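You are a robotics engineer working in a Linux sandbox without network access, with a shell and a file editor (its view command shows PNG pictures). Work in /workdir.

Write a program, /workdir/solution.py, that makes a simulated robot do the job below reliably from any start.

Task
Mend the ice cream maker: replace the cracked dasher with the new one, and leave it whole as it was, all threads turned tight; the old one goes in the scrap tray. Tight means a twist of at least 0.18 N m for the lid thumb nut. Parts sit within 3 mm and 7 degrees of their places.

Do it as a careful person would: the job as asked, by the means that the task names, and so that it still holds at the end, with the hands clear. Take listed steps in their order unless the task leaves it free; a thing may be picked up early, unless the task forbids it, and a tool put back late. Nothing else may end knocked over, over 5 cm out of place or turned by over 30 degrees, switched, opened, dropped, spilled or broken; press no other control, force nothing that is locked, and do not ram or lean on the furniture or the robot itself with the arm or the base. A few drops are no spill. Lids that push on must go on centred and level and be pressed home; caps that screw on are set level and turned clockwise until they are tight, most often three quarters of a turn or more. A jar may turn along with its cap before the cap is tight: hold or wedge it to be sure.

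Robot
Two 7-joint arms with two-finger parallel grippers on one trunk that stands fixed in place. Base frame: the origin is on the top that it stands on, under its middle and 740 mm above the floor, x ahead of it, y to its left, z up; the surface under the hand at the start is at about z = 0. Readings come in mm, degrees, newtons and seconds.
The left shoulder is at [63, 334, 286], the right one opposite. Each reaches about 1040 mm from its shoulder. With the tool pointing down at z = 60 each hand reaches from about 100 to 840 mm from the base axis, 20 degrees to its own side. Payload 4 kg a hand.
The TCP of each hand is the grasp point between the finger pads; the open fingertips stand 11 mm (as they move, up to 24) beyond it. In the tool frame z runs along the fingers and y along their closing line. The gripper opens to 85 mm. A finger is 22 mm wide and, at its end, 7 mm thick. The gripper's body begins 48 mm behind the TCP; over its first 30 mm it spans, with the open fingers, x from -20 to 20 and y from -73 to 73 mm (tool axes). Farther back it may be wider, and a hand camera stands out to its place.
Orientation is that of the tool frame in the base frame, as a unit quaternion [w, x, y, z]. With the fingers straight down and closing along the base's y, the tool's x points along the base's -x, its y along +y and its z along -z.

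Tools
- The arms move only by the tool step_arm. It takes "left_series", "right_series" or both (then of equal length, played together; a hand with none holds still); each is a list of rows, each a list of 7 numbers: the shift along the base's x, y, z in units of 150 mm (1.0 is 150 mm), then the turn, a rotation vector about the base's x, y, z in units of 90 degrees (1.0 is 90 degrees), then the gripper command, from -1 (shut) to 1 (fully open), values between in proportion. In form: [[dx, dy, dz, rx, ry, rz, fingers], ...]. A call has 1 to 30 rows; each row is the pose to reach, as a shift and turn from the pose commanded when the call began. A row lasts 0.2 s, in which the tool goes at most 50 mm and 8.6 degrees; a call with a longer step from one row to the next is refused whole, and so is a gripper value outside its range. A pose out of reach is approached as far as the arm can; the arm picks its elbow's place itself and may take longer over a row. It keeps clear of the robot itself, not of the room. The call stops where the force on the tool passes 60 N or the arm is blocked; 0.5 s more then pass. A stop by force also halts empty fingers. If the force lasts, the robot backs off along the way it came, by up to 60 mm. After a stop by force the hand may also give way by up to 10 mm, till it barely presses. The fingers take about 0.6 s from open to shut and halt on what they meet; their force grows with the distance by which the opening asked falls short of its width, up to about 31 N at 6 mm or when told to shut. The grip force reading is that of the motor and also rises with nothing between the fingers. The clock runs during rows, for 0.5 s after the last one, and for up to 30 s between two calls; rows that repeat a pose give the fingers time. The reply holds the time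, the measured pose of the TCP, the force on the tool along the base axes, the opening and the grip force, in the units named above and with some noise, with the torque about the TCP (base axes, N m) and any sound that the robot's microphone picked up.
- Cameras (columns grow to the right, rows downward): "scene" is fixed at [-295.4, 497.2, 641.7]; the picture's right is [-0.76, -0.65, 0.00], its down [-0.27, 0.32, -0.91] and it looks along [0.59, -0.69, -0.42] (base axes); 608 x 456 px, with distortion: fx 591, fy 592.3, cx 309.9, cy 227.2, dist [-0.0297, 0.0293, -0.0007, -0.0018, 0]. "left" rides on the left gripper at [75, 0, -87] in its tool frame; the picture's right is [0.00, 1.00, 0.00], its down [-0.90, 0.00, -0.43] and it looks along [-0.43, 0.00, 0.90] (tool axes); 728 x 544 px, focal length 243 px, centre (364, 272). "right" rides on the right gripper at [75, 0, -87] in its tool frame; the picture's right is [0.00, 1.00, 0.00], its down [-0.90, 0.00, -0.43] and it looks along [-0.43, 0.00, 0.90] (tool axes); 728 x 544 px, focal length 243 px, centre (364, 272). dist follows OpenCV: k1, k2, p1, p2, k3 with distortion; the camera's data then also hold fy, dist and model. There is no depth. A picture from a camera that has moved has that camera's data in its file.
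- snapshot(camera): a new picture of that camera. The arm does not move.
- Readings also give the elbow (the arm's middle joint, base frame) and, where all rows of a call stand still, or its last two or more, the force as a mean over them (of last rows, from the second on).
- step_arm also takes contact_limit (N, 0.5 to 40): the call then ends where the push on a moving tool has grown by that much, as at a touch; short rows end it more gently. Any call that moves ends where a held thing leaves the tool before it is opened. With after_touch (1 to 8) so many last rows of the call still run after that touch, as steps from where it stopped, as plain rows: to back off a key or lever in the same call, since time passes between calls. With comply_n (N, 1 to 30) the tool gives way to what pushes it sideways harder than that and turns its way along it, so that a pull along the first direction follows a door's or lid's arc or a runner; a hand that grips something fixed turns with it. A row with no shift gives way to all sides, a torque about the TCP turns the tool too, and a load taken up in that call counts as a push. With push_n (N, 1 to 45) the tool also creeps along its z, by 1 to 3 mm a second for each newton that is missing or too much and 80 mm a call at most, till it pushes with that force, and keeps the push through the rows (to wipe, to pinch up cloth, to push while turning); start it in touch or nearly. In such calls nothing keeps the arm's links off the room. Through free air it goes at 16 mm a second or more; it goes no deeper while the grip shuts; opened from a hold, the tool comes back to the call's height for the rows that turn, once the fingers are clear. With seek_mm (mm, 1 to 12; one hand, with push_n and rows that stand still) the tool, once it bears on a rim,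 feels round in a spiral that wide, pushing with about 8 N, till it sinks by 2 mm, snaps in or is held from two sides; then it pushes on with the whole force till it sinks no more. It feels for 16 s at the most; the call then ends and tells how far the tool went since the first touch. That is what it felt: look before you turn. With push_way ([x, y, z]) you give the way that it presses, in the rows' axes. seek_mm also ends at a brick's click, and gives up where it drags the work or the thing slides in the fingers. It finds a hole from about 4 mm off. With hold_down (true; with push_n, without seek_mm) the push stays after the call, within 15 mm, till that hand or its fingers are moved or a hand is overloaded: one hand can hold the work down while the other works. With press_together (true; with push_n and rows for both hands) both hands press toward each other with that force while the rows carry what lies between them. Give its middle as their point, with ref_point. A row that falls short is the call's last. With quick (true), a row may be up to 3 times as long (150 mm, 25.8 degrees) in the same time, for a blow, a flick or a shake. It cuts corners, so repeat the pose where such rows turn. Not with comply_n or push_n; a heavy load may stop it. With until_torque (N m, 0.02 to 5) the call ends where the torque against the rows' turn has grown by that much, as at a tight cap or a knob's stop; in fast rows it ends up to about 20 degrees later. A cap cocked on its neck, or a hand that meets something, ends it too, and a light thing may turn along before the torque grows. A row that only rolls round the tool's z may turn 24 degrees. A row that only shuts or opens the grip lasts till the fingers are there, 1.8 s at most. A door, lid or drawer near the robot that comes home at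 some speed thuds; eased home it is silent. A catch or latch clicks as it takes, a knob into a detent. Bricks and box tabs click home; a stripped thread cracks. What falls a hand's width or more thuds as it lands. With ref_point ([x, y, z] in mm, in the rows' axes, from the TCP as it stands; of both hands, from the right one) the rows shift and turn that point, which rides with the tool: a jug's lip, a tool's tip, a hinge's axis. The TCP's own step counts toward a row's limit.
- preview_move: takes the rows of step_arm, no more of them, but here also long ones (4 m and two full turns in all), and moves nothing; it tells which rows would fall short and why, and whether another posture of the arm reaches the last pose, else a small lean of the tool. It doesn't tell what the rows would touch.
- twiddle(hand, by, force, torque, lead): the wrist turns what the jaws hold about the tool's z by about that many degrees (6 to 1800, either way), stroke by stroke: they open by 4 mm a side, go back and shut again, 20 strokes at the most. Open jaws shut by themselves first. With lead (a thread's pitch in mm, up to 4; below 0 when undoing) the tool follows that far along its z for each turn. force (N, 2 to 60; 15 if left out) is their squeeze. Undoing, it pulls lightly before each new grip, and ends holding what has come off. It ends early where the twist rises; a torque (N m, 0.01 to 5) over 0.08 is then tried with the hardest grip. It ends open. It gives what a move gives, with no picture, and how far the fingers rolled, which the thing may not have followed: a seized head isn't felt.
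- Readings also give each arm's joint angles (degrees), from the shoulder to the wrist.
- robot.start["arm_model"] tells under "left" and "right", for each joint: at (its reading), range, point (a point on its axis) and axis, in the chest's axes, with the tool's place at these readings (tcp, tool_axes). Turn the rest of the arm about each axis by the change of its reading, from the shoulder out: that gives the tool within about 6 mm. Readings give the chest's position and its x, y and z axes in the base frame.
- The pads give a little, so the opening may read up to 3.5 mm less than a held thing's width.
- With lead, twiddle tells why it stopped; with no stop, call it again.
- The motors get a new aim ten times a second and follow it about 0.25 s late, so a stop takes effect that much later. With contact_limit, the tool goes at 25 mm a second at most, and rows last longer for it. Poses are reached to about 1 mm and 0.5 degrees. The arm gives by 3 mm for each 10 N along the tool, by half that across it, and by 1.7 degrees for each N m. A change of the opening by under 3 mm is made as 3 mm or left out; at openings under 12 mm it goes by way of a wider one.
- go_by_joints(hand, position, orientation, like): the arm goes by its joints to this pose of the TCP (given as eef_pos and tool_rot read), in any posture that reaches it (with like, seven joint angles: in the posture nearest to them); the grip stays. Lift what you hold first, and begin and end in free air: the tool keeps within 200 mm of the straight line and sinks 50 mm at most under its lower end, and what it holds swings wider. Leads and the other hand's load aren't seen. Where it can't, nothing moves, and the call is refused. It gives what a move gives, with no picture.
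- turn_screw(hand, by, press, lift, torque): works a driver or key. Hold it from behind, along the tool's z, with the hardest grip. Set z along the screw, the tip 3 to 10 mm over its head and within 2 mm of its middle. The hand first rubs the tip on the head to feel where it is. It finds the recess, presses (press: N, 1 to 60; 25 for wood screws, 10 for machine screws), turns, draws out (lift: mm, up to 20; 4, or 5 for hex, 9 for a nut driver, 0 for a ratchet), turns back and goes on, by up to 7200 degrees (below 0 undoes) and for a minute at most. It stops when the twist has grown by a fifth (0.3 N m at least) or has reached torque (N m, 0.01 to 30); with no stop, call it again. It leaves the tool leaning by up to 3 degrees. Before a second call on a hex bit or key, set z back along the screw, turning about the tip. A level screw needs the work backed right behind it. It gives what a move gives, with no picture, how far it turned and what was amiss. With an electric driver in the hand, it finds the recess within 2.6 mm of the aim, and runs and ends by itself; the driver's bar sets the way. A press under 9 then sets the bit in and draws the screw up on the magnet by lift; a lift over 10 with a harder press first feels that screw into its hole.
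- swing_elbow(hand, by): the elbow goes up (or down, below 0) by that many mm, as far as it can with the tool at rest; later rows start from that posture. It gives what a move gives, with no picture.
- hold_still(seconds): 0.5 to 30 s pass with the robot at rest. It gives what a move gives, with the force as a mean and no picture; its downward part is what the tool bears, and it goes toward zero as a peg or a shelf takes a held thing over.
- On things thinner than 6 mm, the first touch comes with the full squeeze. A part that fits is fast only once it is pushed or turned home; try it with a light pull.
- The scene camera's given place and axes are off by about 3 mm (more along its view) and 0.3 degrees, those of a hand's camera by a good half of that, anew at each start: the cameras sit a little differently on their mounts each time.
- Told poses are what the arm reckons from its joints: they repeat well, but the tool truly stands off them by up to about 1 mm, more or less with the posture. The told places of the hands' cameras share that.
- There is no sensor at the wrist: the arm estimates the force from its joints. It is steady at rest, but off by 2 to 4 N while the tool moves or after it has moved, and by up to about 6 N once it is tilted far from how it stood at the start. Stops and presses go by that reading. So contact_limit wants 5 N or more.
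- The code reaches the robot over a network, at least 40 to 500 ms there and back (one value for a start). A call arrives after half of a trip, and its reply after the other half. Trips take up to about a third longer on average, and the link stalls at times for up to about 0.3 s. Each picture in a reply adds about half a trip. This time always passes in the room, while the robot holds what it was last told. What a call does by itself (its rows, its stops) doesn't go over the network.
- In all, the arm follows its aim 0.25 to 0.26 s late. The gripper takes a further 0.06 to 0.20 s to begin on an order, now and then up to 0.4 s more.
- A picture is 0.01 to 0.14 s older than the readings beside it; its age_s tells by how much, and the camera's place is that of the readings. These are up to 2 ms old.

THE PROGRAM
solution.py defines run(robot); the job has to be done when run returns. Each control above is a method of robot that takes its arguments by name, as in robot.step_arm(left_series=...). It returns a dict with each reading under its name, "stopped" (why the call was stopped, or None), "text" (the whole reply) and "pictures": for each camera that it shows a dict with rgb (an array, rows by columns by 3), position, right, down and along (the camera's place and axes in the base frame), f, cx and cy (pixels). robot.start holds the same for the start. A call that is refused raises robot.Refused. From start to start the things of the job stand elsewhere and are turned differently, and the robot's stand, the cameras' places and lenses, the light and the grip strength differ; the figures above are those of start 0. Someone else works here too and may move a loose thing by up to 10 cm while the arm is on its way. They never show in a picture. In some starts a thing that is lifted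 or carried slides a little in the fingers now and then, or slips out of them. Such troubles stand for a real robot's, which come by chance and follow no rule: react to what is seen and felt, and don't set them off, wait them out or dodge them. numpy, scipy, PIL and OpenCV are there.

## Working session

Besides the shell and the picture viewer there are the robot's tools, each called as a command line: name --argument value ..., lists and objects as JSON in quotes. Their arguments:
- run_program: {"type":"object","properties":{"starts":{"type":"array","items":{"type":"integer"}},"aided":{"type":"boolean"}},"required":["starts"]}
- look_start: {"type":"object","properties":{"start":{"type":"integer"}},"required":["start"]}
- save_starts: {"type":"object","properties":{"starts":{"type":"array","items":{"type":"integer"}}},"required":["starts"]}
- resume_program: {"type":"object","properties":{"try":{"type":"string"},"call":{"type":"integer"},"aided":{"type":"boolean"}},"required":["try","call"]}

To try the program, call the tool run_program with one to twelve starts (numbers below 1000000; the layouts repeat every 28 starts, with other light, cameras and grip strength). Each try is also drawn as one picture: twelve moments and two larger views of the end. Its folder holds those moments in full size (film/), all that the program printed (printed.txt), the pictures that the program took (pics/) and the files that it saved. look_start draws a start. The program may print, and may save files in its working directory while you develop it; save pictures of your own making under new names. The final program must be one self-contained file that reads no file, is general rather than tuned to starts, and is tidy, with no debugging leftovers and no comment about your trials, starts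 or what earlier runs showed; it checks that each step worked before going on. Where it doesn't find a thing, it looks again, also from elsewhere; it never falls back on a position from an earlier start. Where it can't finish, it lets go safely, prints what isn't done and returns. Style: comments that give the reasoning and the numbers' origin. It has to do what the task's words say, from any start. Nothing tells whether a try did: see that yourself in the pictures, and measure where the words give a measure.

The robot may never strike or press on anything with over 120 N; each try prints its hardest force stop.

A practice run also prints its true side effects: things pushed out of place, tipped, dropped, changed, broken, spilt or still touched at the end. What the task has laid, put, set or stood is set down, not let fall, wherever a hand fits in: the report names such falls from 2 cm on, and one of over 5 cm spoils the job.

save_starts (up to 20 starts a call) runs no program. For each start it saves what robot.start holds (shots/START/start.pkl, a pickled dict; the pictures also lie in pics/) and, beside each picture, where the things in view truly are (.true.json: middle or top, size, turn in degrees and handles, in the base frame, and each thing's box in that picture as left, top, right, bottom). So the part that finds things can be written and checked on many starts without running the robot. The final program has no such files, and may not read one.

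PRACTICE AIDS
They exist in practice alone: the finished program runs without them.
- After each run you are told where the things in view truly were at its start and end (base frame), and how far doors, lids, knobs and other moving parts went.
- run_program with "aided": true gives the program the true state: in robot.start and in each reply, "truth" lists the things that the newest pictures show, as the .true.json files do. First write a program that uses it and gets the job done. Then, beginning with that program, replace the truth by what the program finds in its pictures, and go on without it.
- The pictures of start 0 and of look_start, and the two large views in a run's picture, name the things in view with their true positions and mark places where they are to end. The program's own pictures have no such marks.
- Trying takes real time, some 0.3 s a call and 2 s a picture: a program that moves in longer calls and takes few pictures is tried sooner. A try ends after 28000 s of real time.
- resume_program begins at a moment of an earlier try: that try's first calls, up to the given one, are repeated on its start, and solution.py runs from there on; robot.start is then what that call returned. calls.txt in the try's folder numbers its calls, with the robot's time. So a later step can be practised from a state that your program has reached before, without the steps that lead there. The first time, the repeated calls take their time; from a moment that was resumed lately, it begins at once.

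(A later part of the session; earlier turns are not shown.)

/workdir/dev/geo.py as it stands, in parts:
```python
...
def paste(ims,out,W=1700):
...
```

View /workdir/dev/m1.png

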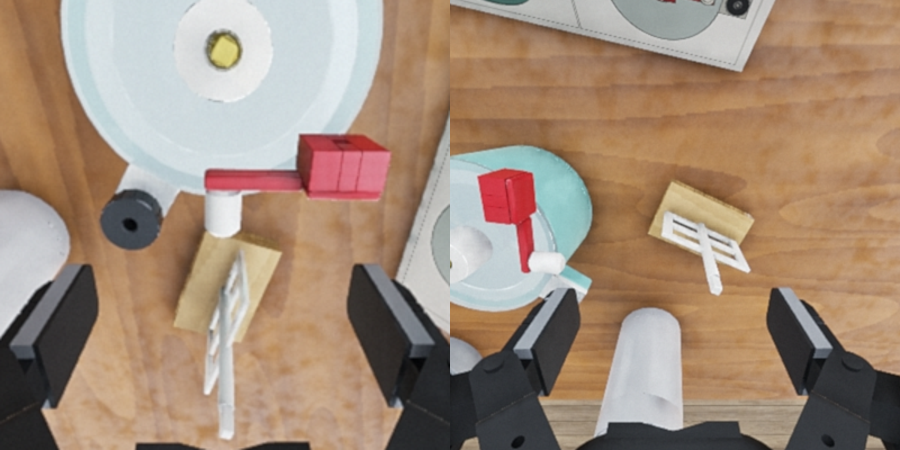

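```bash
cd /workdir; awk '/==== screw the first/,/==== screw the second/' runs/047_start95/log.txt | grep "feel<approach\|TROUBLE" | cut -c1-170 | head -16; awk '/==== put in the new/,/==== screw the first/' runs/047_start95/log.txt | grep -v "find\|look_at\|swing\|jaws\|travel" | cut -c1-150 | sed 's/ q \[.*\]//; s/  */ /g' | head -130; python3 -c "
from PIL import Image
a=Image.open('runs/047_start95/look083.png').resize((546,408));b=Image.open('runs/047_start95/look085.png').resize((546,408))
c=Image.new('RGB',(1092,408));c.paste(a,(0,0));c.paste(b,(546,0));c.save('dev/m1.png')"
```

```text
!!!! TROUBLE the first thumb nut has moved
429 893.5 r feel<approach<pick [ 438.8 -585.4   42.4] [ -0.4   0.1 148.6] f [-0.5 -0.6  2.1] tz -0.05 gap 52.4 q [-35  40  -1 104   0  36   3] TOUCH
430 894.7 r feel<approach<pick [ 438.9 -585.3   42.4] [ -0.4   0.  148.6] f [-0.1 -0.4  0.4] tz -0.04 gap 52.4 q [-35  40  -1 104   0  36   2] TOUCH
!!!! TROUBLE the fingers met something on their way to the first thumb nut
446 930.0 r feel<approach<pick [ 437.8 -585.2   42.4] [ -0.1   0.1 148.8] f [ 0.2 -0.3  1. ] tz 0.09 gap 52.4 q [-34  40   0 104   0  36   3] TOUCH
447 931.2 r feel<approach<pick [ 438.3 -584.9   42.4] [ -0.1   0.1 148.8] f [-0.8  0.2  1.1] tz 0.09 gap 52.4 q [-34  40   0 104   0  36   3] TOUCH
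!!!! TROUBLE the fingers met something on their way to the first thumb nut
465 981.1 r feel<approach<pick [ 438.6 -585.8   42.4] [  0.    0.3 148.8] f [-1.5 -0.5  3.4] tz 0.03 gap 52.4 q [-34  40   0 104   0  36   3] TOUCH
466 982.4 r feel<approach<pick [ 439.  -585.5   42.5] [  0.    0.3 148.8] f [-0.5 -0.9  2. ] tz 0.04 gap 52.4 q [-34  40   0 104   0  36   3] TOUCH
!!!! TROUBLE the fingers met something on their way to the first thumb nut
483 1028.4 r feel<approach<pick [ 437.7 -585.7   42.4] [ -0.1  -0.1 148.6] f [ 0.4 -0.3  1.5] tz -0.02 gap 52.4 q [-34  40   0 104  -1  36   4] TOUCH
484 1029.8 r feel<approach<pick [ 438.4 -585.7   42.4] [ -0.1  -0.1 148.6] f [-0.9 -0.3  0.9] tz -0.01 gap 52.4 q [-34  40   0 104  -1  36   4] TOUCH
!!!! TROUBLE the fingers met something on their way to the first thumb nut
502 1089.4 r feel<approach<pick [ 438.2 -585.4   28.5] [-0.1  0.1 58.6] f [ 0.4 -0.9  1.5] tz 0.18 gap 52.4 q [-34  42   0 104   0  34 -87]
==== put in the new dasher call 222
227 LOOK look039.png right look<inspect<approach
 follow dasher holder True 0.94 moved [0.6 0.2 0. ] [0. 0. 0.] true-est [0.6 0.5 0.5] yaw -106/73.9 tilt 0/0.0
 follow new dasher True 0.95 moved [-0. -0. 0.] [-0. -0. 0.] true-est [ 0.6 0.5 -0.8] yaw -106/73.9 tilt 0/0.0
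228 536.2 r move<approach<pick [ 107.1 -487.8 185.3] [ -0.1 -9.9 164.1] f [-1.1 0.1 0.3] tz 0.1 gap 34.3
229 538.7 r feel<approach<pick [ 107.1 -488.2 139.5] [ -0.1 -9.9 164.1] f [-0.7 -0.7 1.6] tz 0.03 gap 34.3
231 541.5 r feel<pick<take [ 106.9 -487.6 154.1] [ -0.1 -9.9 164.1] f [-0.9 -0.7 -3.1] tz -0.02 gap 10.0
232 542.5 r pick<take<insert [ 107.3 -487.8 200.1] [ -0.1 -9.9 164.1] f [ 0.7 0.1 -1. ] tz 0.14 gap 10.0
235 LOOK look040.png right look<bring<insert
 follow new dasher True 0.82 moved [-0.1 -0.2 0.6] [-0. -0.1 -0.2] true-est [ 0.2 0.5 -1.1] yaw -74/106.6 tilt 0/0.2
 follow tub True 0.93 moved [ 0.6 -0.1 -0. ] [0. 0. 0.1] true-est [0.3 1.4 0.4] yaw -73/-73.3 tilt 0/0.0
236 548.2 r move<insert<fit [ 370.9 -401.5 286.6] [ 0. -10.1 -163.4] f [-1.9 0.2 -0.2] tz 0.05 gap 10.0
237 549.0 r move<insert<fit [ 370.2 -402.1 253.6] [ 0.2 -10. -163.4] f [-1.2 -0.1 -0.4] tz 0.08 gap 10.0
238 555.4 r feel<insert<fit [ 370.8 -402.2 169.3] [ 0. -10.1 -163.4] f [-1.1 -1.2 1.5] tz -0.01 gap 10.0
239 557.7 r feel<insert<fit [ 370.9 -401.7 151.4] [ 0. -10.1 -163.4] f [-0.5 -1. 1.4] tz -0.06 gap 10.0 TOUCH
240 559.2 r fit<stand<step2 [ 371.1 -401.7 151.4] [ 0. -10.1 -163.4] f [-0.6 -0.6 1.3] tz -0.04 gap 10.0 TOUCH
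242 562.0 r release<fit<stand [ 370.5 -401.7 211.7] [ 0.1 -10. -163.4] f [-1.3 0.2 -2.8] tz 0.03 gap 34.3
243 LOOK look041.png right look<inspect<fit
 follow tub True 0.93 moved [ 0.2 0.4 -0. ] [ 0. 0. -0.1] true-est [0.1 1. 0.5] yaw -73/-73.4 tilt 0/0.0
 follow new dasher True 0.88 moved [ 0. -0. 0.] [ 0.3 -0.1 -0.6] true-est [ 0.3 0.4 -0.8] yaw -74/106.1 tilt 0/0.3
==== put on the lid call 243
247 LOOK look042.png right look<inspect<approach
 follow lid True 0.91 moved [ 4.1 -13.3 0.4] [0. 0. 1.5] true-est [ 0.5 0.3 -0.4] yaw -133/-133.2 tilt 0/0.0
248 570.4 r move<approach<pick [ 614.3 -642.7 81. ] [ 0.1 0. 136.9] f [-2. -0.5 0. ] tz 0.09 gap 60.4
249 572.9 r feel<approach<pick [ 614.8 -643.1 36.1] [ 0.1 0. 136.8] f [-0.6 -0.7 1.6] tz 0.14 gap 60.4
251 575.5 r feel<pick<take [ 615. -643.5 51. ] [ 0.1 0. 136.8] f [-0.8 -1.2 -0.9] tz -0.06 gap 36.0
252 576.5 r pick<take<insert [ 614.4 -643. 97.2] [ 0.1 0.1 136.8] f [ 0.8 -1.3 -1.8] tz 0.02 gap 36.0
254 LOOK look043.png right look<bring<insert
 follow lid True 0.93 moved [1.6 0.1 0.3] [ 0.7 -3.7 -1.6] true-est [ 0.5 0.3 -0.4] yaw -75/-75.0 tilt 4/3.6
 follow tub True 0.69 moved [-0.4 0.1 -0. ] [0. 0. 0.2] true-est [0.6 0.9 0.5] yaw -73/-73.1 tilt 0/0.0
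 follow new dasher False 0.41 moved [0. 0. 0.] [0. 0. 0.] true-est [-10.3 -2.7 -0.8] yaw -73/106.3 tilt 9/0.3
!!!! TROUBLE the new dasher is not where it was
255 582.9 r feel<back_off<attempt [ 272.8 -430.3 269.7] [ -0. -0.1 -163.6] f [-0.1 0.5 -3.3] tz 0.01 gap 36.0
267 LOOK look049.png right look<bring<set_down
 follow lid True 0.94 moved [-0.5 0.8 -0.5] [ 0.2 -0.1 -6.6] true-est [0.4 0.1 0.2] yaw -142/-141.6 tilt 1/0.3
269 LOOK look050.png right look<bring<set_down
 follow lid True 0.94 moved [-0. 0. -0.] [ 0. -0. -0.] true-est [ 0.5 0.8 -1. ] yaw -135/-135.2 tilt 0/0.2
270 617.9 r move<set_down<lay_aside [ 611.3 -631.7 76.7] [ -0.2 -3.4 142.9] f [-0.7 -0.5 -1.3] tz -0.04 gap 35.5
271 619.9 r feel<set_down<lay_aside [ 611.2 -630.6 43.8] [ -0.1 -3.6 142.9] f [-0.6 -1.7 -0.6] tz 0.02 gap 35.5
272 621.9 r feel<set_down<lay_aside [ 612. -631.1 36.7] [ -0.1 -3.6 142.8] f [-1.6 -0.1 1.4] tz -0.04 gap 35.5 TO
274 624.7 r release<set_down<lay_aside [ 611.1 -630.8 96.4] [ -0.1 -3.6 143.3] f [-0.8 -0.5 0.2] tz 0.05 gap 59.7
275 LOOK look051.png right look<inspect<set_down
 follow lid True 0.94 moved [ 0.3 -0. 0. ] [ 0. 0. -0.1] true-est [ 0.7 0. -0. ] yaw -135/-135.1 tilt 0/0.0
278 LOOK look052.png right look<inspect<approach
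 follow new dasher False 0.56 moved [0. 0. 0.] [0. 0. 0.] true-est [-1.2 -0.4 11.8] yaw -73/-62.6 tilt 9/8.9
!!!! TROUBLE the new dasher is not where it was
279 634.6 r feel<back_off<attempt [ 351.8 -406.4 270.2] [ 1.7 -1.1 -152.7] f [-1. 0.3 -2.2] tz 0.0 gap 85.2
291 LOOK look058.png right look<inspect<approach
 follow tub True 0.59 moved [ 0.5 0.1 -0. ] [ 0. 0. -0.3] true-est [0.1 0.8 0.5] yaw -73/-73.5 tilt 0/0.0
 follow new dasher True 0.90 moved [-0. -0. -0.] [ 0.3 -0.4 0.1] true-est [ 0.9 0.5 -0.5] yaw -73/106.7 tilt 9/9.6
292 668.9 r move<approach<pick [ 349.7 -408.2 195.8] [ 0. -0.7 -163.2] f [-1.2 -0.1 2.2] tz 0.13 gap 33.7
293 671.5 r feel<approach<pick [ 349.7 -408.2 150.8] [ 0. -0.7 -163.2] f [ 0.5 -1.6 0.5] tz 0.24 gap 33.7
295 677.5 r feel<pick<take [ 349.2 -407.9 247.5] [ -0.3 -0.5 -163.2] f [-1.6 -0.3 -2.2] tz -0.04 gap 10.0
296 678.2 r pick<take<insert [ 349.3 -407.7 286.7] [ -0.2 -0.4 -163.2] f [-1.3 -0.9 -1.9] tz 0.06 gap 10.0
298 LOOK look059.png right look<bring<insert
 follow new dasher True 0.92 moved [ 0.3 -0.1 0.2] [-0.1 0.4 4.2] true-est [ 0.6 0.6 -0.6] yaw -69/110.9 tilt 0/0.3
 follow tub True 0.57 moved [-0. -0. -0.] [0. 0. 0.] true-est [0.1 0.9 0.5] yaw -73/-73.4 tilt 0/0.0
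299 680.8 r move<insert<fit [ 369.9 -401.5 286.5] [ 0.1 -9.8 -167.4] f [-2. -0.6 -0.1] tz 0.25 gap 10.0
300 681.8 r move<insert<fit [ 369.4 -401.5 253.6] [ 0.1 -9.8 -167.4] f [-1.2 -0.5 -0.3] tz 0.19 gap 10.0
301 688.1 r feel<insert<fit [ 369.5 -401.7 169.4] [ 0.1 -9.8 -167.4] f [-1.1 0. -0.1] tz 0.06 gap 10.0
302 690.4 r feel<insert<fit [ 369.7 -401.8 151.9] [ 0.1 -9.8 -167.4] f [-0.5 0.7 1.7] tz 0.17 gap 10.0 TOUCH
303 692.0 r fit<stand<close [ 370. -401.8 151.9] [ 0.1 -9.8 -167.4] f [-0.8 0.5 1.7] tz 0.14 gap 10.0 TOUCH
305 694.8 r release<fit<stand [ 369.3 -401.6 212.2] [ 0.1 -9.7 -167.4] f [-1.9 -0.1 -0.3] tz 0.12 gap 34.3
306 LOOK look060.png right look<inspect<fit
 follow tub True 0.56 moved [ 0. 0.2 -0. ] [ 0. 0. -0.] true-est [0.1 0.6 0.5] yaw -73/-73.4 tilt 0/0.0
 follow new dasher True 0.81 moved [-0. -0. 0.] [ 0.3 -0.5 0.2] true-est [ 0.8 0. -0.8] yaw -73/106.8 tilt 0/0.6
310 LOOK look061.png right look<inspect<approach
 follow lid True 0.91 moved [-0.2 0.3 0. ] [0. 0. 0.1] true-est [ 0.9 -0.3 -0. ] yaw -135/-135.0 tilt 0/0.0
311 703.3 r move<approach<pick [ 610.2 -629.5 80.9] [ 0.1 0.1 164.9] f [-0.1 -0.7 1. ] tz 0.13 gap 60.0
312 705.9 r feel<approach<pick [ 610.4 -629.8 36.3] [ 0.1 0.1 164.9] f [ 0. -0.3 2.3] tz -0.02 gap 60.0
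314 708.6 r feel<pick<take [ 610.1 -629.8 50.9] [ 0.1 0.1 164.9] f [-0.6 -1.1 -2.3] tz 0.02 gap 36.0
315 709.6 r pick<take<insert [ 609.6 -629.3 95.9] [ 0.1 0.1 164.9] f [-0.6 -1.1 -1.3] tz -0.01 gap 36.0
317 LOOK look062.png right look<bring<insert
 follow lid True 0.90 moved [0.1 0.1 0.4] [-0.1 0.1 -0. ] true-est [ 0.9 0.7 -0.4] yaw -73/-73.5 tilt 0/0.3
 follow tub True 0.63 moved [ 0.1 -0.8 -0. ] [0. 0. 0.2] true-est [-0. 1.4 0.5] yaw -73/-73.2 tilt 0/0.0
 follow new dasher True 0.91 moved [ 0. -0. -0.] [-0.4 0.5 -0.1] true-est [-0. 0.2 -0.8] yaw -73/107.0 tilt 0/0.2
318 716.2 r move<insert<fit [ 368.3 -402.1 250.8] [ -0. 0.3 -133. ] f [-2.4 -2.1 -0.8] tz 0.06 gap 36.0
319 717.1 r move<insert<fit [ 368.4 -402.2 210.7] [ 0. 0.1 -133.1] f [0. 0.3 0.5] tz 0.04 gap 36.0
320 720.9 r feel<insert<fit [ 368.8 -402.1 169.1] [ 0.1 0.3 -133. ] f [-0.5 1.1 0. ] tz -0.04 gap 36.0 TOUCH
321 722.1 r feel<insert<fit [ 368.9 -402.3 168.7] [ 0.2 0.3 -133.1] f [-1.3 0.7 1.9] tz -0.06 gap 36.0 TOUCH
322 722.9 r insert<fit<close [ 369.3 -402.4 172.5] [ 0.1 0.3 -133.1] f [-0.8 0.1 -2.3] tz -0.09 gap 36.0
323 LOOK look063.png right look<insert<fit
 follow lid True 0.66 moved [ 0.6 0.7 -0. ] [ 1.3 -1.3 0.2] true-est [ 0.2 -0. 0.1] yaw -73/-72.9 tilt 3/2.0
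324 724.2 r move<insert<fit [ 369.2 -402.4 173.3] [ -0. -1.7 -133.6] f [-1.5 -0.7 -1.9] tz -0.11 gap 36.0
325 725.8 r feel<insert<fit [ 369.6 -402.3 168.5] [ 0.1 -1.5 -133.5] f [ 0.2 -1.8 -0.5] tz -0.01 gap 36.0 TOUCH
326 727.1 r feel<insert<fit [ 369.9 -402.6 168. ] [ 0.1 -1.3 -133.3] f [-1.2 -1.1 -1.5] tz 0.0 gap 36.0 TOUCH
327 727.8 r insert<fit<close [ 369.2 -402.6 172.3] [ 0.1 -1.9 -133.3] f [-0.9 -0.2 -1.4] tz 0.02 gap 36.0
328 LOOK look064.png right look<insert<fit
 follow lid True 0.75 moved [0.4 0.4 0. ] [ 0.9 -0.9 0.2] true-est [-0.3 0.6 -0.7] yaw -73/-72.9 tilt 2/1.1
329 729.1 r move<insert<fit [ 369.4 -403.8 172.5] [ -0.2 -2.9 -133.4] f [-0.3 -1.1 -1.5] tz 0.0 gap 36.0
330 730.5 r feel<insert<fit [ 370. -403.9 170.8] [ 0.1 -3. -133.4] f [-0.8 0.3 0.2] tz 0.02 gap 36.0 TOUCH
331 731.7 r feel<insert<fit [ 370.1 -403.9 170.7] [ 0.1 -3. -133.4] f [-0.8 -0.3 0.7] tz 0.04 gap 36.0 TOUCH
332 732.5 r insert<fit<close [ 369. -403.5 175.2] [ 0.1 -3. -133.4] f [-0.4 -0.5 -2.8] tz 0.01 gap 36.0
333 LOOK look065.png right look<insert<fit
 follow lid True 0.77 moved [-0. -0.1 0. ] [ 0. -0.1 -0. ] true-est [ 0.2 -0.2 -0.6] yaw -73/-73.1 tilt 1/0.1
334 733.8 r move<insert<fit [ 371.4 -402.6 175.3] [ 0.1 -3. -133.4] f [-1.3 -0.8 -1.3] tz 0.06 gap 36.0
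335 735.7 r feel<insert<fit [ 370.6 -402.4 168.2] [ 0.1 -3. -133.4] f [-0.6 -0.5 -0.8] tz 0.1 gap 36.0 TOUCH
336 736.9 r feel<insert<fit [ 370.6 -402.2 167.6] [ 0.2 -3. -133.3] f [-0.9 0.5 0. ] tz 0.1 gap 36.0 TOUCH
337 737.7 r insert<fit<close [ 370.5 -402.2 171.3] [ 0.1 -2.9 -133.3] f [-0.9 -0.4 -2.4] tz 0.04 gap 36.0
338 LOOK look066.png right look<insert<fit
 follow lid True 0.75 moved [0.4 0.4 0. ] [ 1. -0.9 0.1] true-est [-0.4 -0.6 0.2] yaw -73/-72.8 tilt 2/1.4
339 739.0 r move<insert<fit [ 370.6 -401. 172.5] [ 0.1 -4.3 -133.8] f [-0.4 -1.7 -2. ] tz 0.08 gap 36.0
340 740.4 r feel<insert<fit [ 370.4 -400.8 168.6] [ 0. -4.4 -133.7] f [-0.8 -1.1 -1. ] tz 0.15 gap 36.0 TOUCH
341 741.4 r feel<insert<fit [ 370.2 -400.7 167.9] [ 0. -4.4 -133.7] f [-2.3 -0.9 -2.4] tz 0.1 gap 36.0 TOUCH
342 742.1 r insert<fit<close [ 370.5 -401.1 171.9] [ 0. -4.4 -133.7] f [-0.3 0.5 -1.1] tz 0.12 gap 36.0
343 LOOK look067.png right look<insert<fit
 follow lid True 0.75 moved [0. 0. 0.] [ 0.3 -0.3 0. ] true-est [-0. -0.4 -0.4] yaw -74/-73.2 tilt 1/0.4
344 743.4 r move<insert<fit [ 369.2 -400.4 172.8] [ 0.1 -4.8 -133.7] f [ 1.1 -0.9 -1.8] tz 0.07 gap 36.0
345 745.1 r feel<insert<fit [ 369.8 -400.5 166.9] [ 0.2 -4.6 -133.8] f [ 0.3 -0.1 -0.3] tz 0.04 gap 36.0 TOUCH
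346 746.4 r feel<insert<fit [ 369.8 -400.4 165.7] [ 0.1 -4.5 -133.5] f [-0.7 -1.6 -0.5] tz 0.07 gap 36.0 TOUCH
347 747.7 r feel<insert<fit [ 369.7 -400. 164.7] [ 0.6 -4.2 -133.6] f [-0.3 -0.9 0.7] tz 0.1 gap 36.0 TOUCH
348 748.8 r feel<insert<fit [ 369.8 -400.2 164.7] [ 0.3 -4.6 -133.6] f [-1.2 0.6 0.5] tz 0.02 gap 36.0 TOUCH
349 749.6 r insert<fit<close [ 369.8 -400.5 168.4] [ -0.1 -4.7 -133.5] f [-0.8 -1.5 -2.2] tz 0.03 gap 36.0
350 LOOK look068.png right look<insert<fit
 follow lid True 0.76 moved [0.5 0.5 0.2] [ 1.8 -1.7 -0. ] true-est [-0.1 0.2 -0.1] yaw -73/-73.0 tilt 4/2.5
!!!! TROUBLE the lid stops 14 mm off its seat
351 754.9 r feel<back_off<attempt [ 369. -400.3 269.9] [ -0.1 -4.7 -133.5] f [-1.1 -0.8 -2.3] tz 0.07 gap 36.0
353 LOOK look069.png right look<bring<set_down
 follow lid True 0.93 moved [-0. 0.1 -1.6] [-0.3 -0.3 1.6] true-est [ 0.9 0. -1. ] yaw -178/-178.3 tilt 1/0.5
354 761.5 r move<set_down<lay_aside [ 551.1 -691.7 76.5] [ 0. -7.6 117.8] f [-0.7 -0.4 -0.9] tz 0.04 gap 36.0
355 763.5 r feel<set_down<lay_aside [ 551.1 -691.5 44. ] [ -0.1 -7.7 117.7] f [-0.3 -0.5 -0.1] tz 0.11 gap 36.0
356 765.6 r feel<set_down<lay_aside [ 551.4 -691.8 37.8] [ -0.1 -7.7 117.7] f [-0.8 -0.1 1.7] tz 0.23 gap 36.0 TOU
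358 768.4 r release<set_down<lay_aside [ 551. -691.8 96.8] [ -0. -7.8 117.8] f [-0.9 -0.3 -1.1] tz 0.02 gap 60.0
359 LOOK look070.png right look<inspect<set_down
 follow lid True 0.94 moved [0. 0.2 0. ] [0. 0. 0.2] true-est [ 1. -0.2 -0. ] yaw -180/-179.8 tilt 0/0.0
362 LOOK look071.png right look<inspect<approach
 follow lid True 0.95 moved [0.2 0.1 0. ] [ 0. 0. -0.1] true-est [ 0.8 -0.2 -0.1] yaw -180/-179.9 tilt 0/0.0
363 774.8 r move<approach<pick [ 550.1 -689.8 81. ] [-0.1 -0.1 90.1] f [-1.1 -1.5 1. ] tz 0.12 gap 60.0
364 777.4 r feel<approach<pick [ 550. -689.9 35.7] [-0.1 -0.1 90.1] f [ 0.5 -0.6 1.3] tz -0.05 gap 60.0
366 780.1 r feel<pick<take [ 550.5 -689.8 50.8] [-0.1 -0.1 90.1] f [-1.2 -0.7 -2.8] tz 0.0 gap 36.0
```

View /workdir/dev/m1.png

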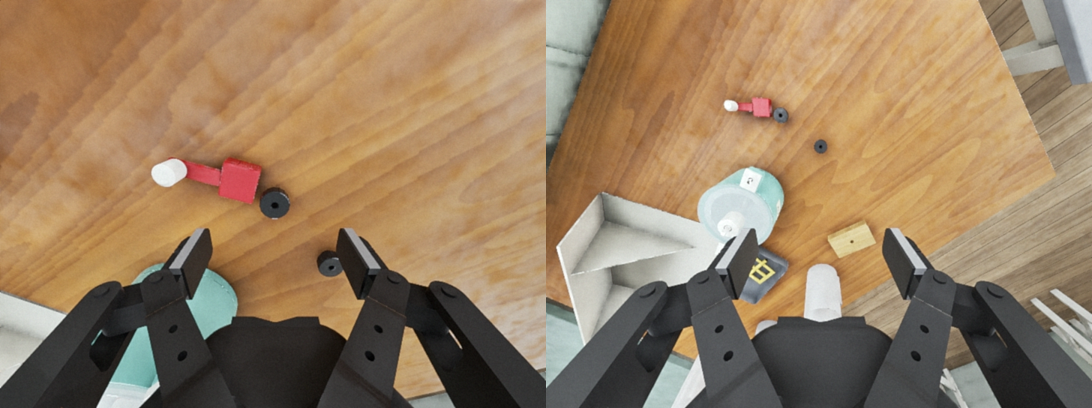

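```bash
cd /workdir; awk '/^366 /,/==== screw the first/' runs/047_start95/log.txt | grep  "follow\|TROUBLE\|feel<insert\|feel<set" | cut -c1-150 | sed 's/ q \[.*\]//; s/  */ /g; s/ f \[.*//' | head -90; python3 - <<'E'
import pickle
L=pickle.load(open('runs/047_start95/looks.pkl','rb')); last={}
for i,l in enumerate(L):
    for t in l['truth'] or []:
        if t['name'] in('ice cream leaflet','scrap tray','dasher holder','ice cream crank'):
            c=tuple(round(x) for x in t['centre'][:2])+(t['yaw'],)
            if last.get(t['name'])!=c: print(i,t['name'],c); last[t['name']]=c
E
python3 -c "
from PIL import Image
c=Image.new('RGB',(1200,300))
for k,n in enumerate(('041','060','062')): c.paste(Image.open('runs/047_start95/look%s.png'%n).resize((400,300)),(400*k,0))
c.save('dev/m1.png')"
```

```text
 follow lid True 0.94 moved [0.3 0. 0.4] [-0.1 0. 0. ] true-est [ 0.5 -0.1 -0.2] yaw -73/-73.3 tilt 0/0.2
 follow tub True 0.83 moved [-0.3 0.7 -0. ] [ 0. 0. -0.1] true-est [0.2 0.7 0.5] yaw -73/-73.3 tilt 0/0.0
 follow new dasher True 0.87 moved [0. 0. 0.] [ 0.2 -0. 0. ] true-est [ 0.3 -0.2 -0.8] yaw -73/106.9 tilt 0/0.0
372 795.6 r feel<insert<fit [ 368.9 -402. 165.7] [ -0.3 0. -163.4]
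373 796.9 r feel<insert<fit [ 368.8 -402.2 163.5] [ -0.6 0.2 -163.4]
374 798.1 r feel<insert<fit [ 368.7 -402.4 163.1] [ -0.5 -0. -163.3]
 follow lid True 0.76 moved [1.2 0.5 0.3] [ 1.5 -4.7 0.1] true-est [ 0.6 0.2 -0.2] yaw -73/-73.3 tilt 5/5.1
378 802.7 r feel<insert<fit [ 369.7 -401.2 161.1] [ -0.3 -4.7 -163.4]
379 803.9 r feel<insert<fit [ 369.8 -401.4 161.2] [ -0.2 -4.7 -163.4]
 follow lid True 0.84 moved [ 1.2 -0.1 0.2] [ 1.8 -4.9 -0.2] true-est [ 0.3 1. -0.9] yaw -73/-73.5 tilt 5/5.3
!!!! TROUBLE the lid stops 11 mm off its seat
 follow lid True 0.91 moved [ 0.7 0. -2.7] [-0.3 0.9 4.7] true-est [ 0. 0.5 -0.7] yaw -68/-68.7 tilt 1/0.8
 follow tub True 0.89 moved [ 0.1 -0.2 -0. ] [ 0. 0. -0.1] true-est [0.1 1. 0.5] yaw -73/-73.4 tilt 0/0.0
 follow new dasher True 0.90 moved [0. 0. 0.] [-0.3 0.6 -2.2] true-est [ 0.3 0.6 -0.8] yaw -75/104.6 tilt 0/0.6
387 818.7 r feel<insert<fit [ 370.3 -400.8 173.3] [ 0.1 -9.2 -168.1]
388 819.9 r feel<insert<fit [ 370.3 -400.7 173.3] [ 0.2 -9.1 -168.2]
 follow lid True 0.81 moved [0.4 0.2 0. ] [ 0.3 -0.1 4.5] true-est [ 0.3 0.8 -0.5] yaw -69/-69.0 tilt 0/0.3
392 824.4 r feel<insert<fit [ 369.9 -400.6 165.6] [ 0.5 -9.5 -172.7]
393 825.8 r feel<insert<fit [ 369.5 -401.1 163.7] [ 0.4 -9.3 -172.8]
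394 827.0 r feel<insert<fit [ 369.4 -400.6 162.9] [ 0.3 -9.4 -172.8]
 follow lid True 0.85 moved [ 1.2 0.2 -0.2] [ 0.4 -2.3 0.6] true-est [ 0. 0.6 -0.6] yaw -73/-73.0 tilt 4/2.4
398 830.6 r feel<insert<fit [ 371. -401.6 163.6] [ 0.8 -11.8 -173.2]
399 831.9 r feel<insert<fit [ 370.5 -402. 162. ] [ 0.7 -11.7 -173.4]
400 833.3 r feel<insert<fit [ 370.3 -402.2 160.6] [ 0.4 -11.5 -173.4]
401 834.6 r feel<insert<fit [ 370.4 -402.5 159.8] [ 0.1 -11.5 -173.3]
 follow lid True 0.83 moved [ 0.9 0.2 -0.1] [ 0.3 -1.8 0.6] true-est [-0.6 0.9 0.3] yaw -73/-72.9 tilt 5/1.9
!!!! TROUBLE the lid stops 7 mm off its seat
 follow lid False 0.33 moved [0. 0. 0.] [0. 0. 0.] true-est [-1.7 0.5 -0.5] yaw -42/-45.1 tilt 5/1.0
408 847.1 r feel<set_down<lay_aside [378.4 37.2 91.3] [ 0.6 -8.7 -144.9]
409 848.3 r feel<set_down<lay_aside [378.7 36.5 91.3] [ 0.4 -8.6 -144.5]
 follow lid True 0.88 moved [-0.6 0.1 0.2] [ 0.5 -3.1 4.3] true-est [ 0.1 1.1 -0.6] yaw -69/-69.4 tilt 3/3.2
 follow tub True 0.90 moved [ 0.3 -0.1 -0. ] [0. 0. 0.2] true-est [-0.2 0.1 0.5] yaw -73/-73.2 tilt 0/0.0
 follow new dasher True 0.81 moved [0. 0. 0.] [ 0.1 -0.1 -0.1] true-est [ 0.2 0.9 -0.8] yaw -75/104.7 tilt 0/0.4
416 868.5 r feel<insert<fit [ 374.6 -401.3 153.1] [ 0.9 -16.7 -177.7]
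 follow tub True 0.90 moved [-0.6 0.2 0. ] [0. 0. 0.2] true-est [ 0.4 -0.1 0.5] yaw -73/-73.0 tilt 0/0.0
 follow lid True 0.91 moved [ 0. -0. 0.] [-0.2 0.3 0.4] true-est [ 1.3 0.9 -0.1] yaw -73/-72.6 tilt 0/0.3
0 ice cream crank (376, -423, -73.0)
0 dasher holder (106, -487, -106.0)
1 scrap tray (337, -142, 98.0)
1 ice cream leaflet (631, -186, -92.0)
5 ice cream crank (544, -479, 0.0)
6 ice cream crank (543, -480, 0.0)
23 ice cream crank (552, -529, 20.0)
23 ice cream leaflet (492, -288, -53.0)
23 scrap tray (221, -192, 98.0)
25 ice cream leaflet (503, -271, -58.0)
27 ice cream leaflet (589, -258, -74.0)
32 ice cream crank (543, -567, -50.0)
32 ice cream leaflet (589, -357, -72.0)
40 dasher holder (105, -487, -106.0)
43 ice cream crank (490, -553, 43.0)
43 ice cream leaflet (443, -200, -63.0)
63 ice cream leaflet (454, -195, -62.0)
64 ice cream leaflet (455, -195, -62.0)
66 ice cream leaflet (456, -195, -62.0)
67 ice cream leaflet (456, -194, -62.0)
68 ice cream leaflet (459, -194, -62.0)
73 ice cream leaflet (460, -193, -62.0)
74 ice cream leaflet (462, -191, -61.0)
77 ice cream leaflet (465, -190, -61.0)
78 ice cream leaflet (466, -188, -60.0)
79 ice cream leaflet (418, -7, -67.0)
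84 ice cream crank (490, -554, 43.0)
90 ice cream crank (492, -553, 43.0)
96 ice cream crank (492, -552, 43.0)
102 ice cream crank (493, -552, 43.0)
118 ice cream leaflet (412, -8, -66.0)
133 ice cream crank (376, -423, -75.0)
134 ice cream crank (376, -424, -75.0)
```

View /workdir/dev/m1.png

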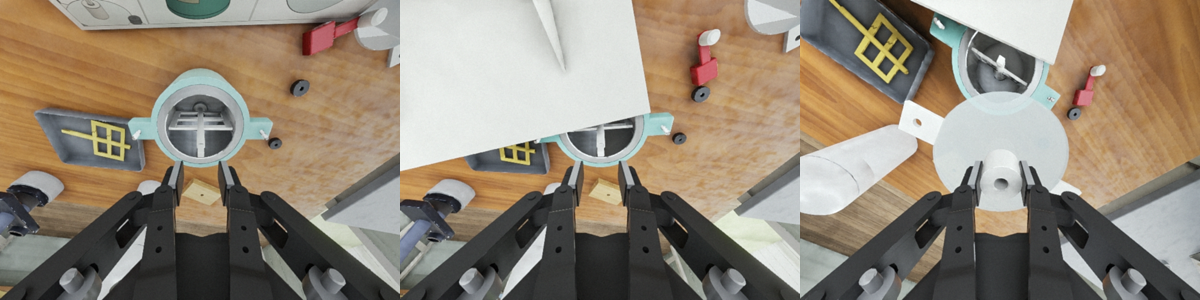

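```bash
cd /workdir; awk '/look014.png/,/look024.png/' runs/047_start95/log.txt | cut -c1-230 | sed 's/  */ /g; s/ tz [-0-9.]*//'; python3 -c "
from PIL import Image
c=Image.new('RGB',(1200,300))
for k,n in enumerate(('018','022','023')): c.paste(Image.open('runs/047_start95/look%s.png'%n).resize((400,300)),(400*k,0))
c.save('dev/m1.png')"
```

```text
124 LOOK look014.png right look<bring<set_down
 follow lid True 0.94 moved [ 0.1 -0.2 0.3] [0.1 0.2 0. ] true-est [ 1. -0. -1.] yaw -135/-135.0 tilt 0/0.3
125 285.8 r move<set_down<lay_aside [ 609.7 -629.7 75.7] [ -0. 0.4 135.1] f [-0.7 -1.2 -1.8] gap 36.0 q [-28 55 2 62 -2 63 -15]
126 287.8 r feel<set_down<lay_aside [ 609.4 -629.2 43. ] [ -0.1 0.3 135.1] f [-0.5 -0.2 -0.7] gap 36.0 q [-28 57 2 64 -2 59 -15]
127 289.8 r feel<set_down<lay_aside [ 610.5 -629.8 36.2] [ -0.2 0.4 135.1] f [-0.7 -0.3 0.4] gap 36.0 q [-28 58 2 64 -2 58 -15] TOUCH
128 291.0 r jaws<jaws<release [ 609.8 -629.5 36.3] [ -0. 0.4 135.1] f [-0.3 -0.8 0.3] gap 60.0 q [-28 58 2 64 -2 58 -15]
129 292.4 r release<set_down<lay_aside [ 609.9 -629.3 96.2] [ -0. 0.4 135.1] f [-0.5 0.4 -1.2] gap 60.0 q [-28 53 2 61 -2 65 -15]
130 LOOK look015.png right look<inspect<set_down
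 follow lid True 0.89 moved [0.4 0. 0. ] [0. 0. 0.3] true-est [ 0.6 -0. -0. ] yaw -135/-134.7 tilt 0/0.0
==== lay the cracked dasher in the scrap tray call 130
131 296.2 r swing<travel<go [ 375.5 -398.6 249.7] [ 0. -39.9 -163.3] f [-1.1 0.8 -1. ] gap 60.0 q [ -2 33 0 86 12 100 16]
132 297.3 r swing<travel<go [ 375.1 -400.1 208.7] [ -0. -40.1 -163.5] f [-1.3 1.2 2.4] gap 60.0 q [-2 36 0 89 12 94 15]
133 298.6 r jaws<jaws<approach [ 375. -400.1 209.9] [ -0. -40.1 -163.5] f [-0.7 0.4 0.7] gap 85.2 q [-2 36 0 89 12 94 15]
134 LOOK look016.png right look<inspect<approach
 follow tub True 0.88 moved [-0.7 -0.3 -0. ] [ 0. 0. -0.] true-est [0.9 1.3 0.4] yaw -73/-73.4 tilt 0/0.0
 follow cracked dasher True 0.91 moved [ 0. 0. -0.] [-0.2 0.4 0.3] true-est [ 1.4 1.1 -0.8] yaw -73/-73.1 tilt 0/0.4
135 300.8 r move<approach<pick [ 374.8 -400. 194.5] [ 0.2 -40.4 -163.3] f [-0.6 0.3 -0.3] gap 34.3 q [-2 38 0 90 12 92 14]
136 303.4 r feel<approach<pick [ 375.3 -400. 149.2] [ 0.2 -40.4 -163.3] f [-1.4 0.5 1. ] gap 34.3 q [-1 42 0 92 12 86 13]
137 304.8 r jaws<jaws<grip [ 375.2 -400. 149.1] [ 0.2 -40.5 -163.3] f [-1.4 0.6 1.2] gap 10.0 q [-1 42 0 92 12 86 13]
138 309.3 r feel<pick<take [ 375. -400. 245.9] [ 0.2 -40.4 -163.3] f [-1. 0.9 -2.7] gap 10.0 q [-1 34 0 86 12 99 16]
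139 310.1 r pick<take<scrap [ 374.9 -400. 284.6] [ 0.2 -40.5 -163.3] f [-0.8 1.4 -2.3] gap 10.0 q [ -1 31 0 82 12 105 17]
140 311.2 r travel<go<bring [ 375.7 -400. 324.2] [ 0.1 -40.3 -163.3] f [-1. -0.6 -1.5] gap 10.0 q [ -1 29 0 78 13 111 19]
141 314.4 r swing<swing<swing [507.7 -52.1 251.7] [ -23.4 9.4 -152.5] f [-1. -2.4 -0.7] gap 10.0 q [ 17 28 -1 86 -27 64 23]
142 317.6 r swing<swing<swing [572.9 153.3 329. ] [-47.2 31.8 171.6] f [-0.2 -1.2 0.8] gap 10.0 q [ 37 26 1 93 -67 17 27]
143 319.5 r swing<swing<swing [578. 158.9 332.5] [-51.9 30.8 154.2] f [-0.2 -1.1 0.9] gap 0.0 q [ 44 26 0 96 -81 -1 28] heard: thud, thud stopped (right hand): the held thing left the tool; the commanded pose is n
!!!! TROUBLE the cracked dasher slipped out of the fingers
144 320.9 r jaws<jaws<back_off [579.6 157.9 333.5] [-51.9 30.8 154. ] f [ 1.1 -1.1 0.9] gap 24.0 q [ 44 26 0 96 -81 -1 27]
145 323.1 r swing<swing<swing [524.2 263.2 369.8] [ -51.6 32.6 -179.1] f [ 2. -0.6 0.5] gap 24.0 q [ 44 30 0 81 -60 24 21]
146 325.1 r swing<swing<swing [473.3 271.3 354.2] [ -37.6 29.5 -151.4] f [0.4 0.5 1.2] gap 24.0 q [ 43 35 -2 67 -40 48 14]
147 328.4 r swing<swing<travel [500.3 80.6 330.5] [ 0. 0.1 -135.2] f [ 0.5 0.1 -0.1] gap 24.0 q [43 44 0 37 0 99 2]
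148 330.0 r jaws<jaws<look_at [500.3 80.7 330.4] [ 0. 0.1 -135.2] f [ 0.6 0.1 -0.3] gap 85.2 q [43 44 0 37 0 99 2]
149 LOOK look017.png right look<look_at<search
150 332.6 r swing<swing<travel [ 440.7 -179.9 421.7] [ -0.1 0.1 -157.6] f [ 0.3 1.4 -0.5] gap 85.2 q [22 13 1 70 0 96 1]
151 334.8 r swing<swing<travel [ 249.6 -330. 400.1] [ -0.2 0.1 180. ] f [ 0.1 -0.1 0.3] gap 85.2 q [ 0 -17 1 103 0 94 0]
152 337.8 l swing<travel<go [578.4 269. 329.5] [ -0.1 0. 180. ] f [-1.1 0.3 2.2] gap 85.2 q [ 6 30 -2 63 1 88 -7]
153 LOOK look018.png left look<look_at<search
 find cracked dasher 0.87 [736.9 235.4 5. ] true-est [-0.8 -0.2 -0. ] yaw 138/-41.8 tilt 90/90.0
154 345.1 l swing<travel<go [608.4 255.8 99.4] [ 0. 0. 180.] f [0.3 0.3 2.5] gap 85.2 q [ 8 44 0 80 0 56 -8]
155 LOOK look019.png left look<look_at<search
156 350.4 l swing<travel<go [575.6 178.3 100.1] [-0.2 -0. 89.8] f [-0.8 0. 0.2] gap 85.2 q [16 42 0 84 0 54 74]
157 LOOK look020.png left look<look_at<search
158 356.1 l swing<swing<travel [575.5 177.2 99.4] [ 0.1 0. 180. ] f [ 1.2 -0.8 1.1] gap 85.2 q [ 17 42 2 84 -1 54 -15]
159 361.3 l swing<swing<travel [575.9 178. 100.1] [ 0.1 -0.2 -90. ] f [-0.1 -2. 0.5] gap 85.2 q [ 17 42 2 84 -2 54 -105]
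160 LOOK look021.png left look<look_at<search
 find cracked dasher 0.84 [736.6 235.4 6.3] true-est [-0.4 -0.2 -1.1] yaw 138/138.2 tilt 90/90.1
161 370.6 l swing<travel<go [650.7 140.2 88.5] [ 2.7 10.1 -131.3] f [-1.1 0.5 1.7] gap 85.2 q [ 22 50 0 72 10 53 -76]
162 LOOK look022.png left look<inspect<approach
 follow cracked dasher True 0.91 moved [-0.2 -0.9 -0. ] [-0. 0. -0.1] true-est [-0.1 0.6 -1. ] yaw 138/138.1 tilt 90/90.1
163 372.6 l move<approach<pick [649.4 140.5 73.7] [ 3. 10.1 -131.3] f [-0.5 -1. 1.4] gap 34.3 q [ 22 50 1 74 10 50 -76]
164 375.2 l feel<approach<pick [649.9 140.7 27.7] [ 3. 10.1 -131.3] f [-0.1 -1.7 3.1] gap 34.3 q [ 23 54 1 75 10 45 -77]
165 376.6 l jaws<jaws<grip [649.8 140.5 28.8] [ 2.9 10.1 -131.4] f [ 0. -1. 2.2] gap 10.0 q [ 23 54 1 75 10 45 -77]
166 378.0 l feel<pick<take [650.2 139.9 43.9] [ 3. 10.1 -131.3] f [ 0.5 -1.5 -1.1] gap 10.0 q [ 23 53 1 74 10 47 -77]
167 379.0 l pick<take<scrap [649.9 139.7 88.1] [ 2.9 10. -131.4] f [ 0.7 -0.8 -1. ] gap 10.0 q [ 22 49 1 73 10 52 -76]
168 380.3 l travel<go<bring [650.1 139.8 168.7] [ 2.9 10. -131.4] f [-0.8 -1.7 0.4] gap 10.0 q [ 22 44 1 67 9 63 -74]
169 386.0 l swing<travel<go [335.2 -94.5 112.7] [ 0. 1.4 98.6] f [-0.3 -2. 0.1] gap 0.0 q [56 37 0 92 -1 50 25] stopped (left hand): the held thing left the tool; the commanded pose is now the measured one
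!!!! TROUBLE the cracked dasher slipped out of the fingers
170 387.4 l jaws<jaws<back_off [335.5 -94.5 112.6] [ 0. 1.4 98.8] f [-0.1 -0.5 1.9] gap 24.0 q [56 37 0 92 -1 50 25]
171 393.6 l feel<back_off<attempt [335.4 -94.5 252.7] [ 0. 1.5 98.8] f [ 0.1 -1.3 -0.5] gap 24.0 q [56 28 -1 79 0 71 25]
172 396.0 l swing<travel<go [334.7 15.9 330.1] [ -0.1 0.1 135. ] f [ 0.3 -2.1 0. ] gap 24.0 q [48 15 0 85 0 80 -4]
173 397.8 l jaws<jaws<look_at [334.7 15.7 329.8] [ -0.3 0. 134.8] f [ 0.3 -2.3 -0.1] gap 85.2 q [48 15 0 85 0 80 -4]
174 LOOK look023.png left look<look_at<search
175 400.6 r swing<travel<go [ 240.5 -456.8 399.8] [ -0.3 -0.2 144.8] f [-0.1 0.8 -0.1] gap 85.2 q [-34 -13 1 100 0 92 0]
176 402.6 l swing<travel<go [ 256.9 -173.3 329.4] [ -0.1 -0. 134.9] f [1. 1. 1.1] gap 85.2 q [ 68 33 -1 58 1 90 -24]
177 LOOK look024.png left look<look_at<search
```

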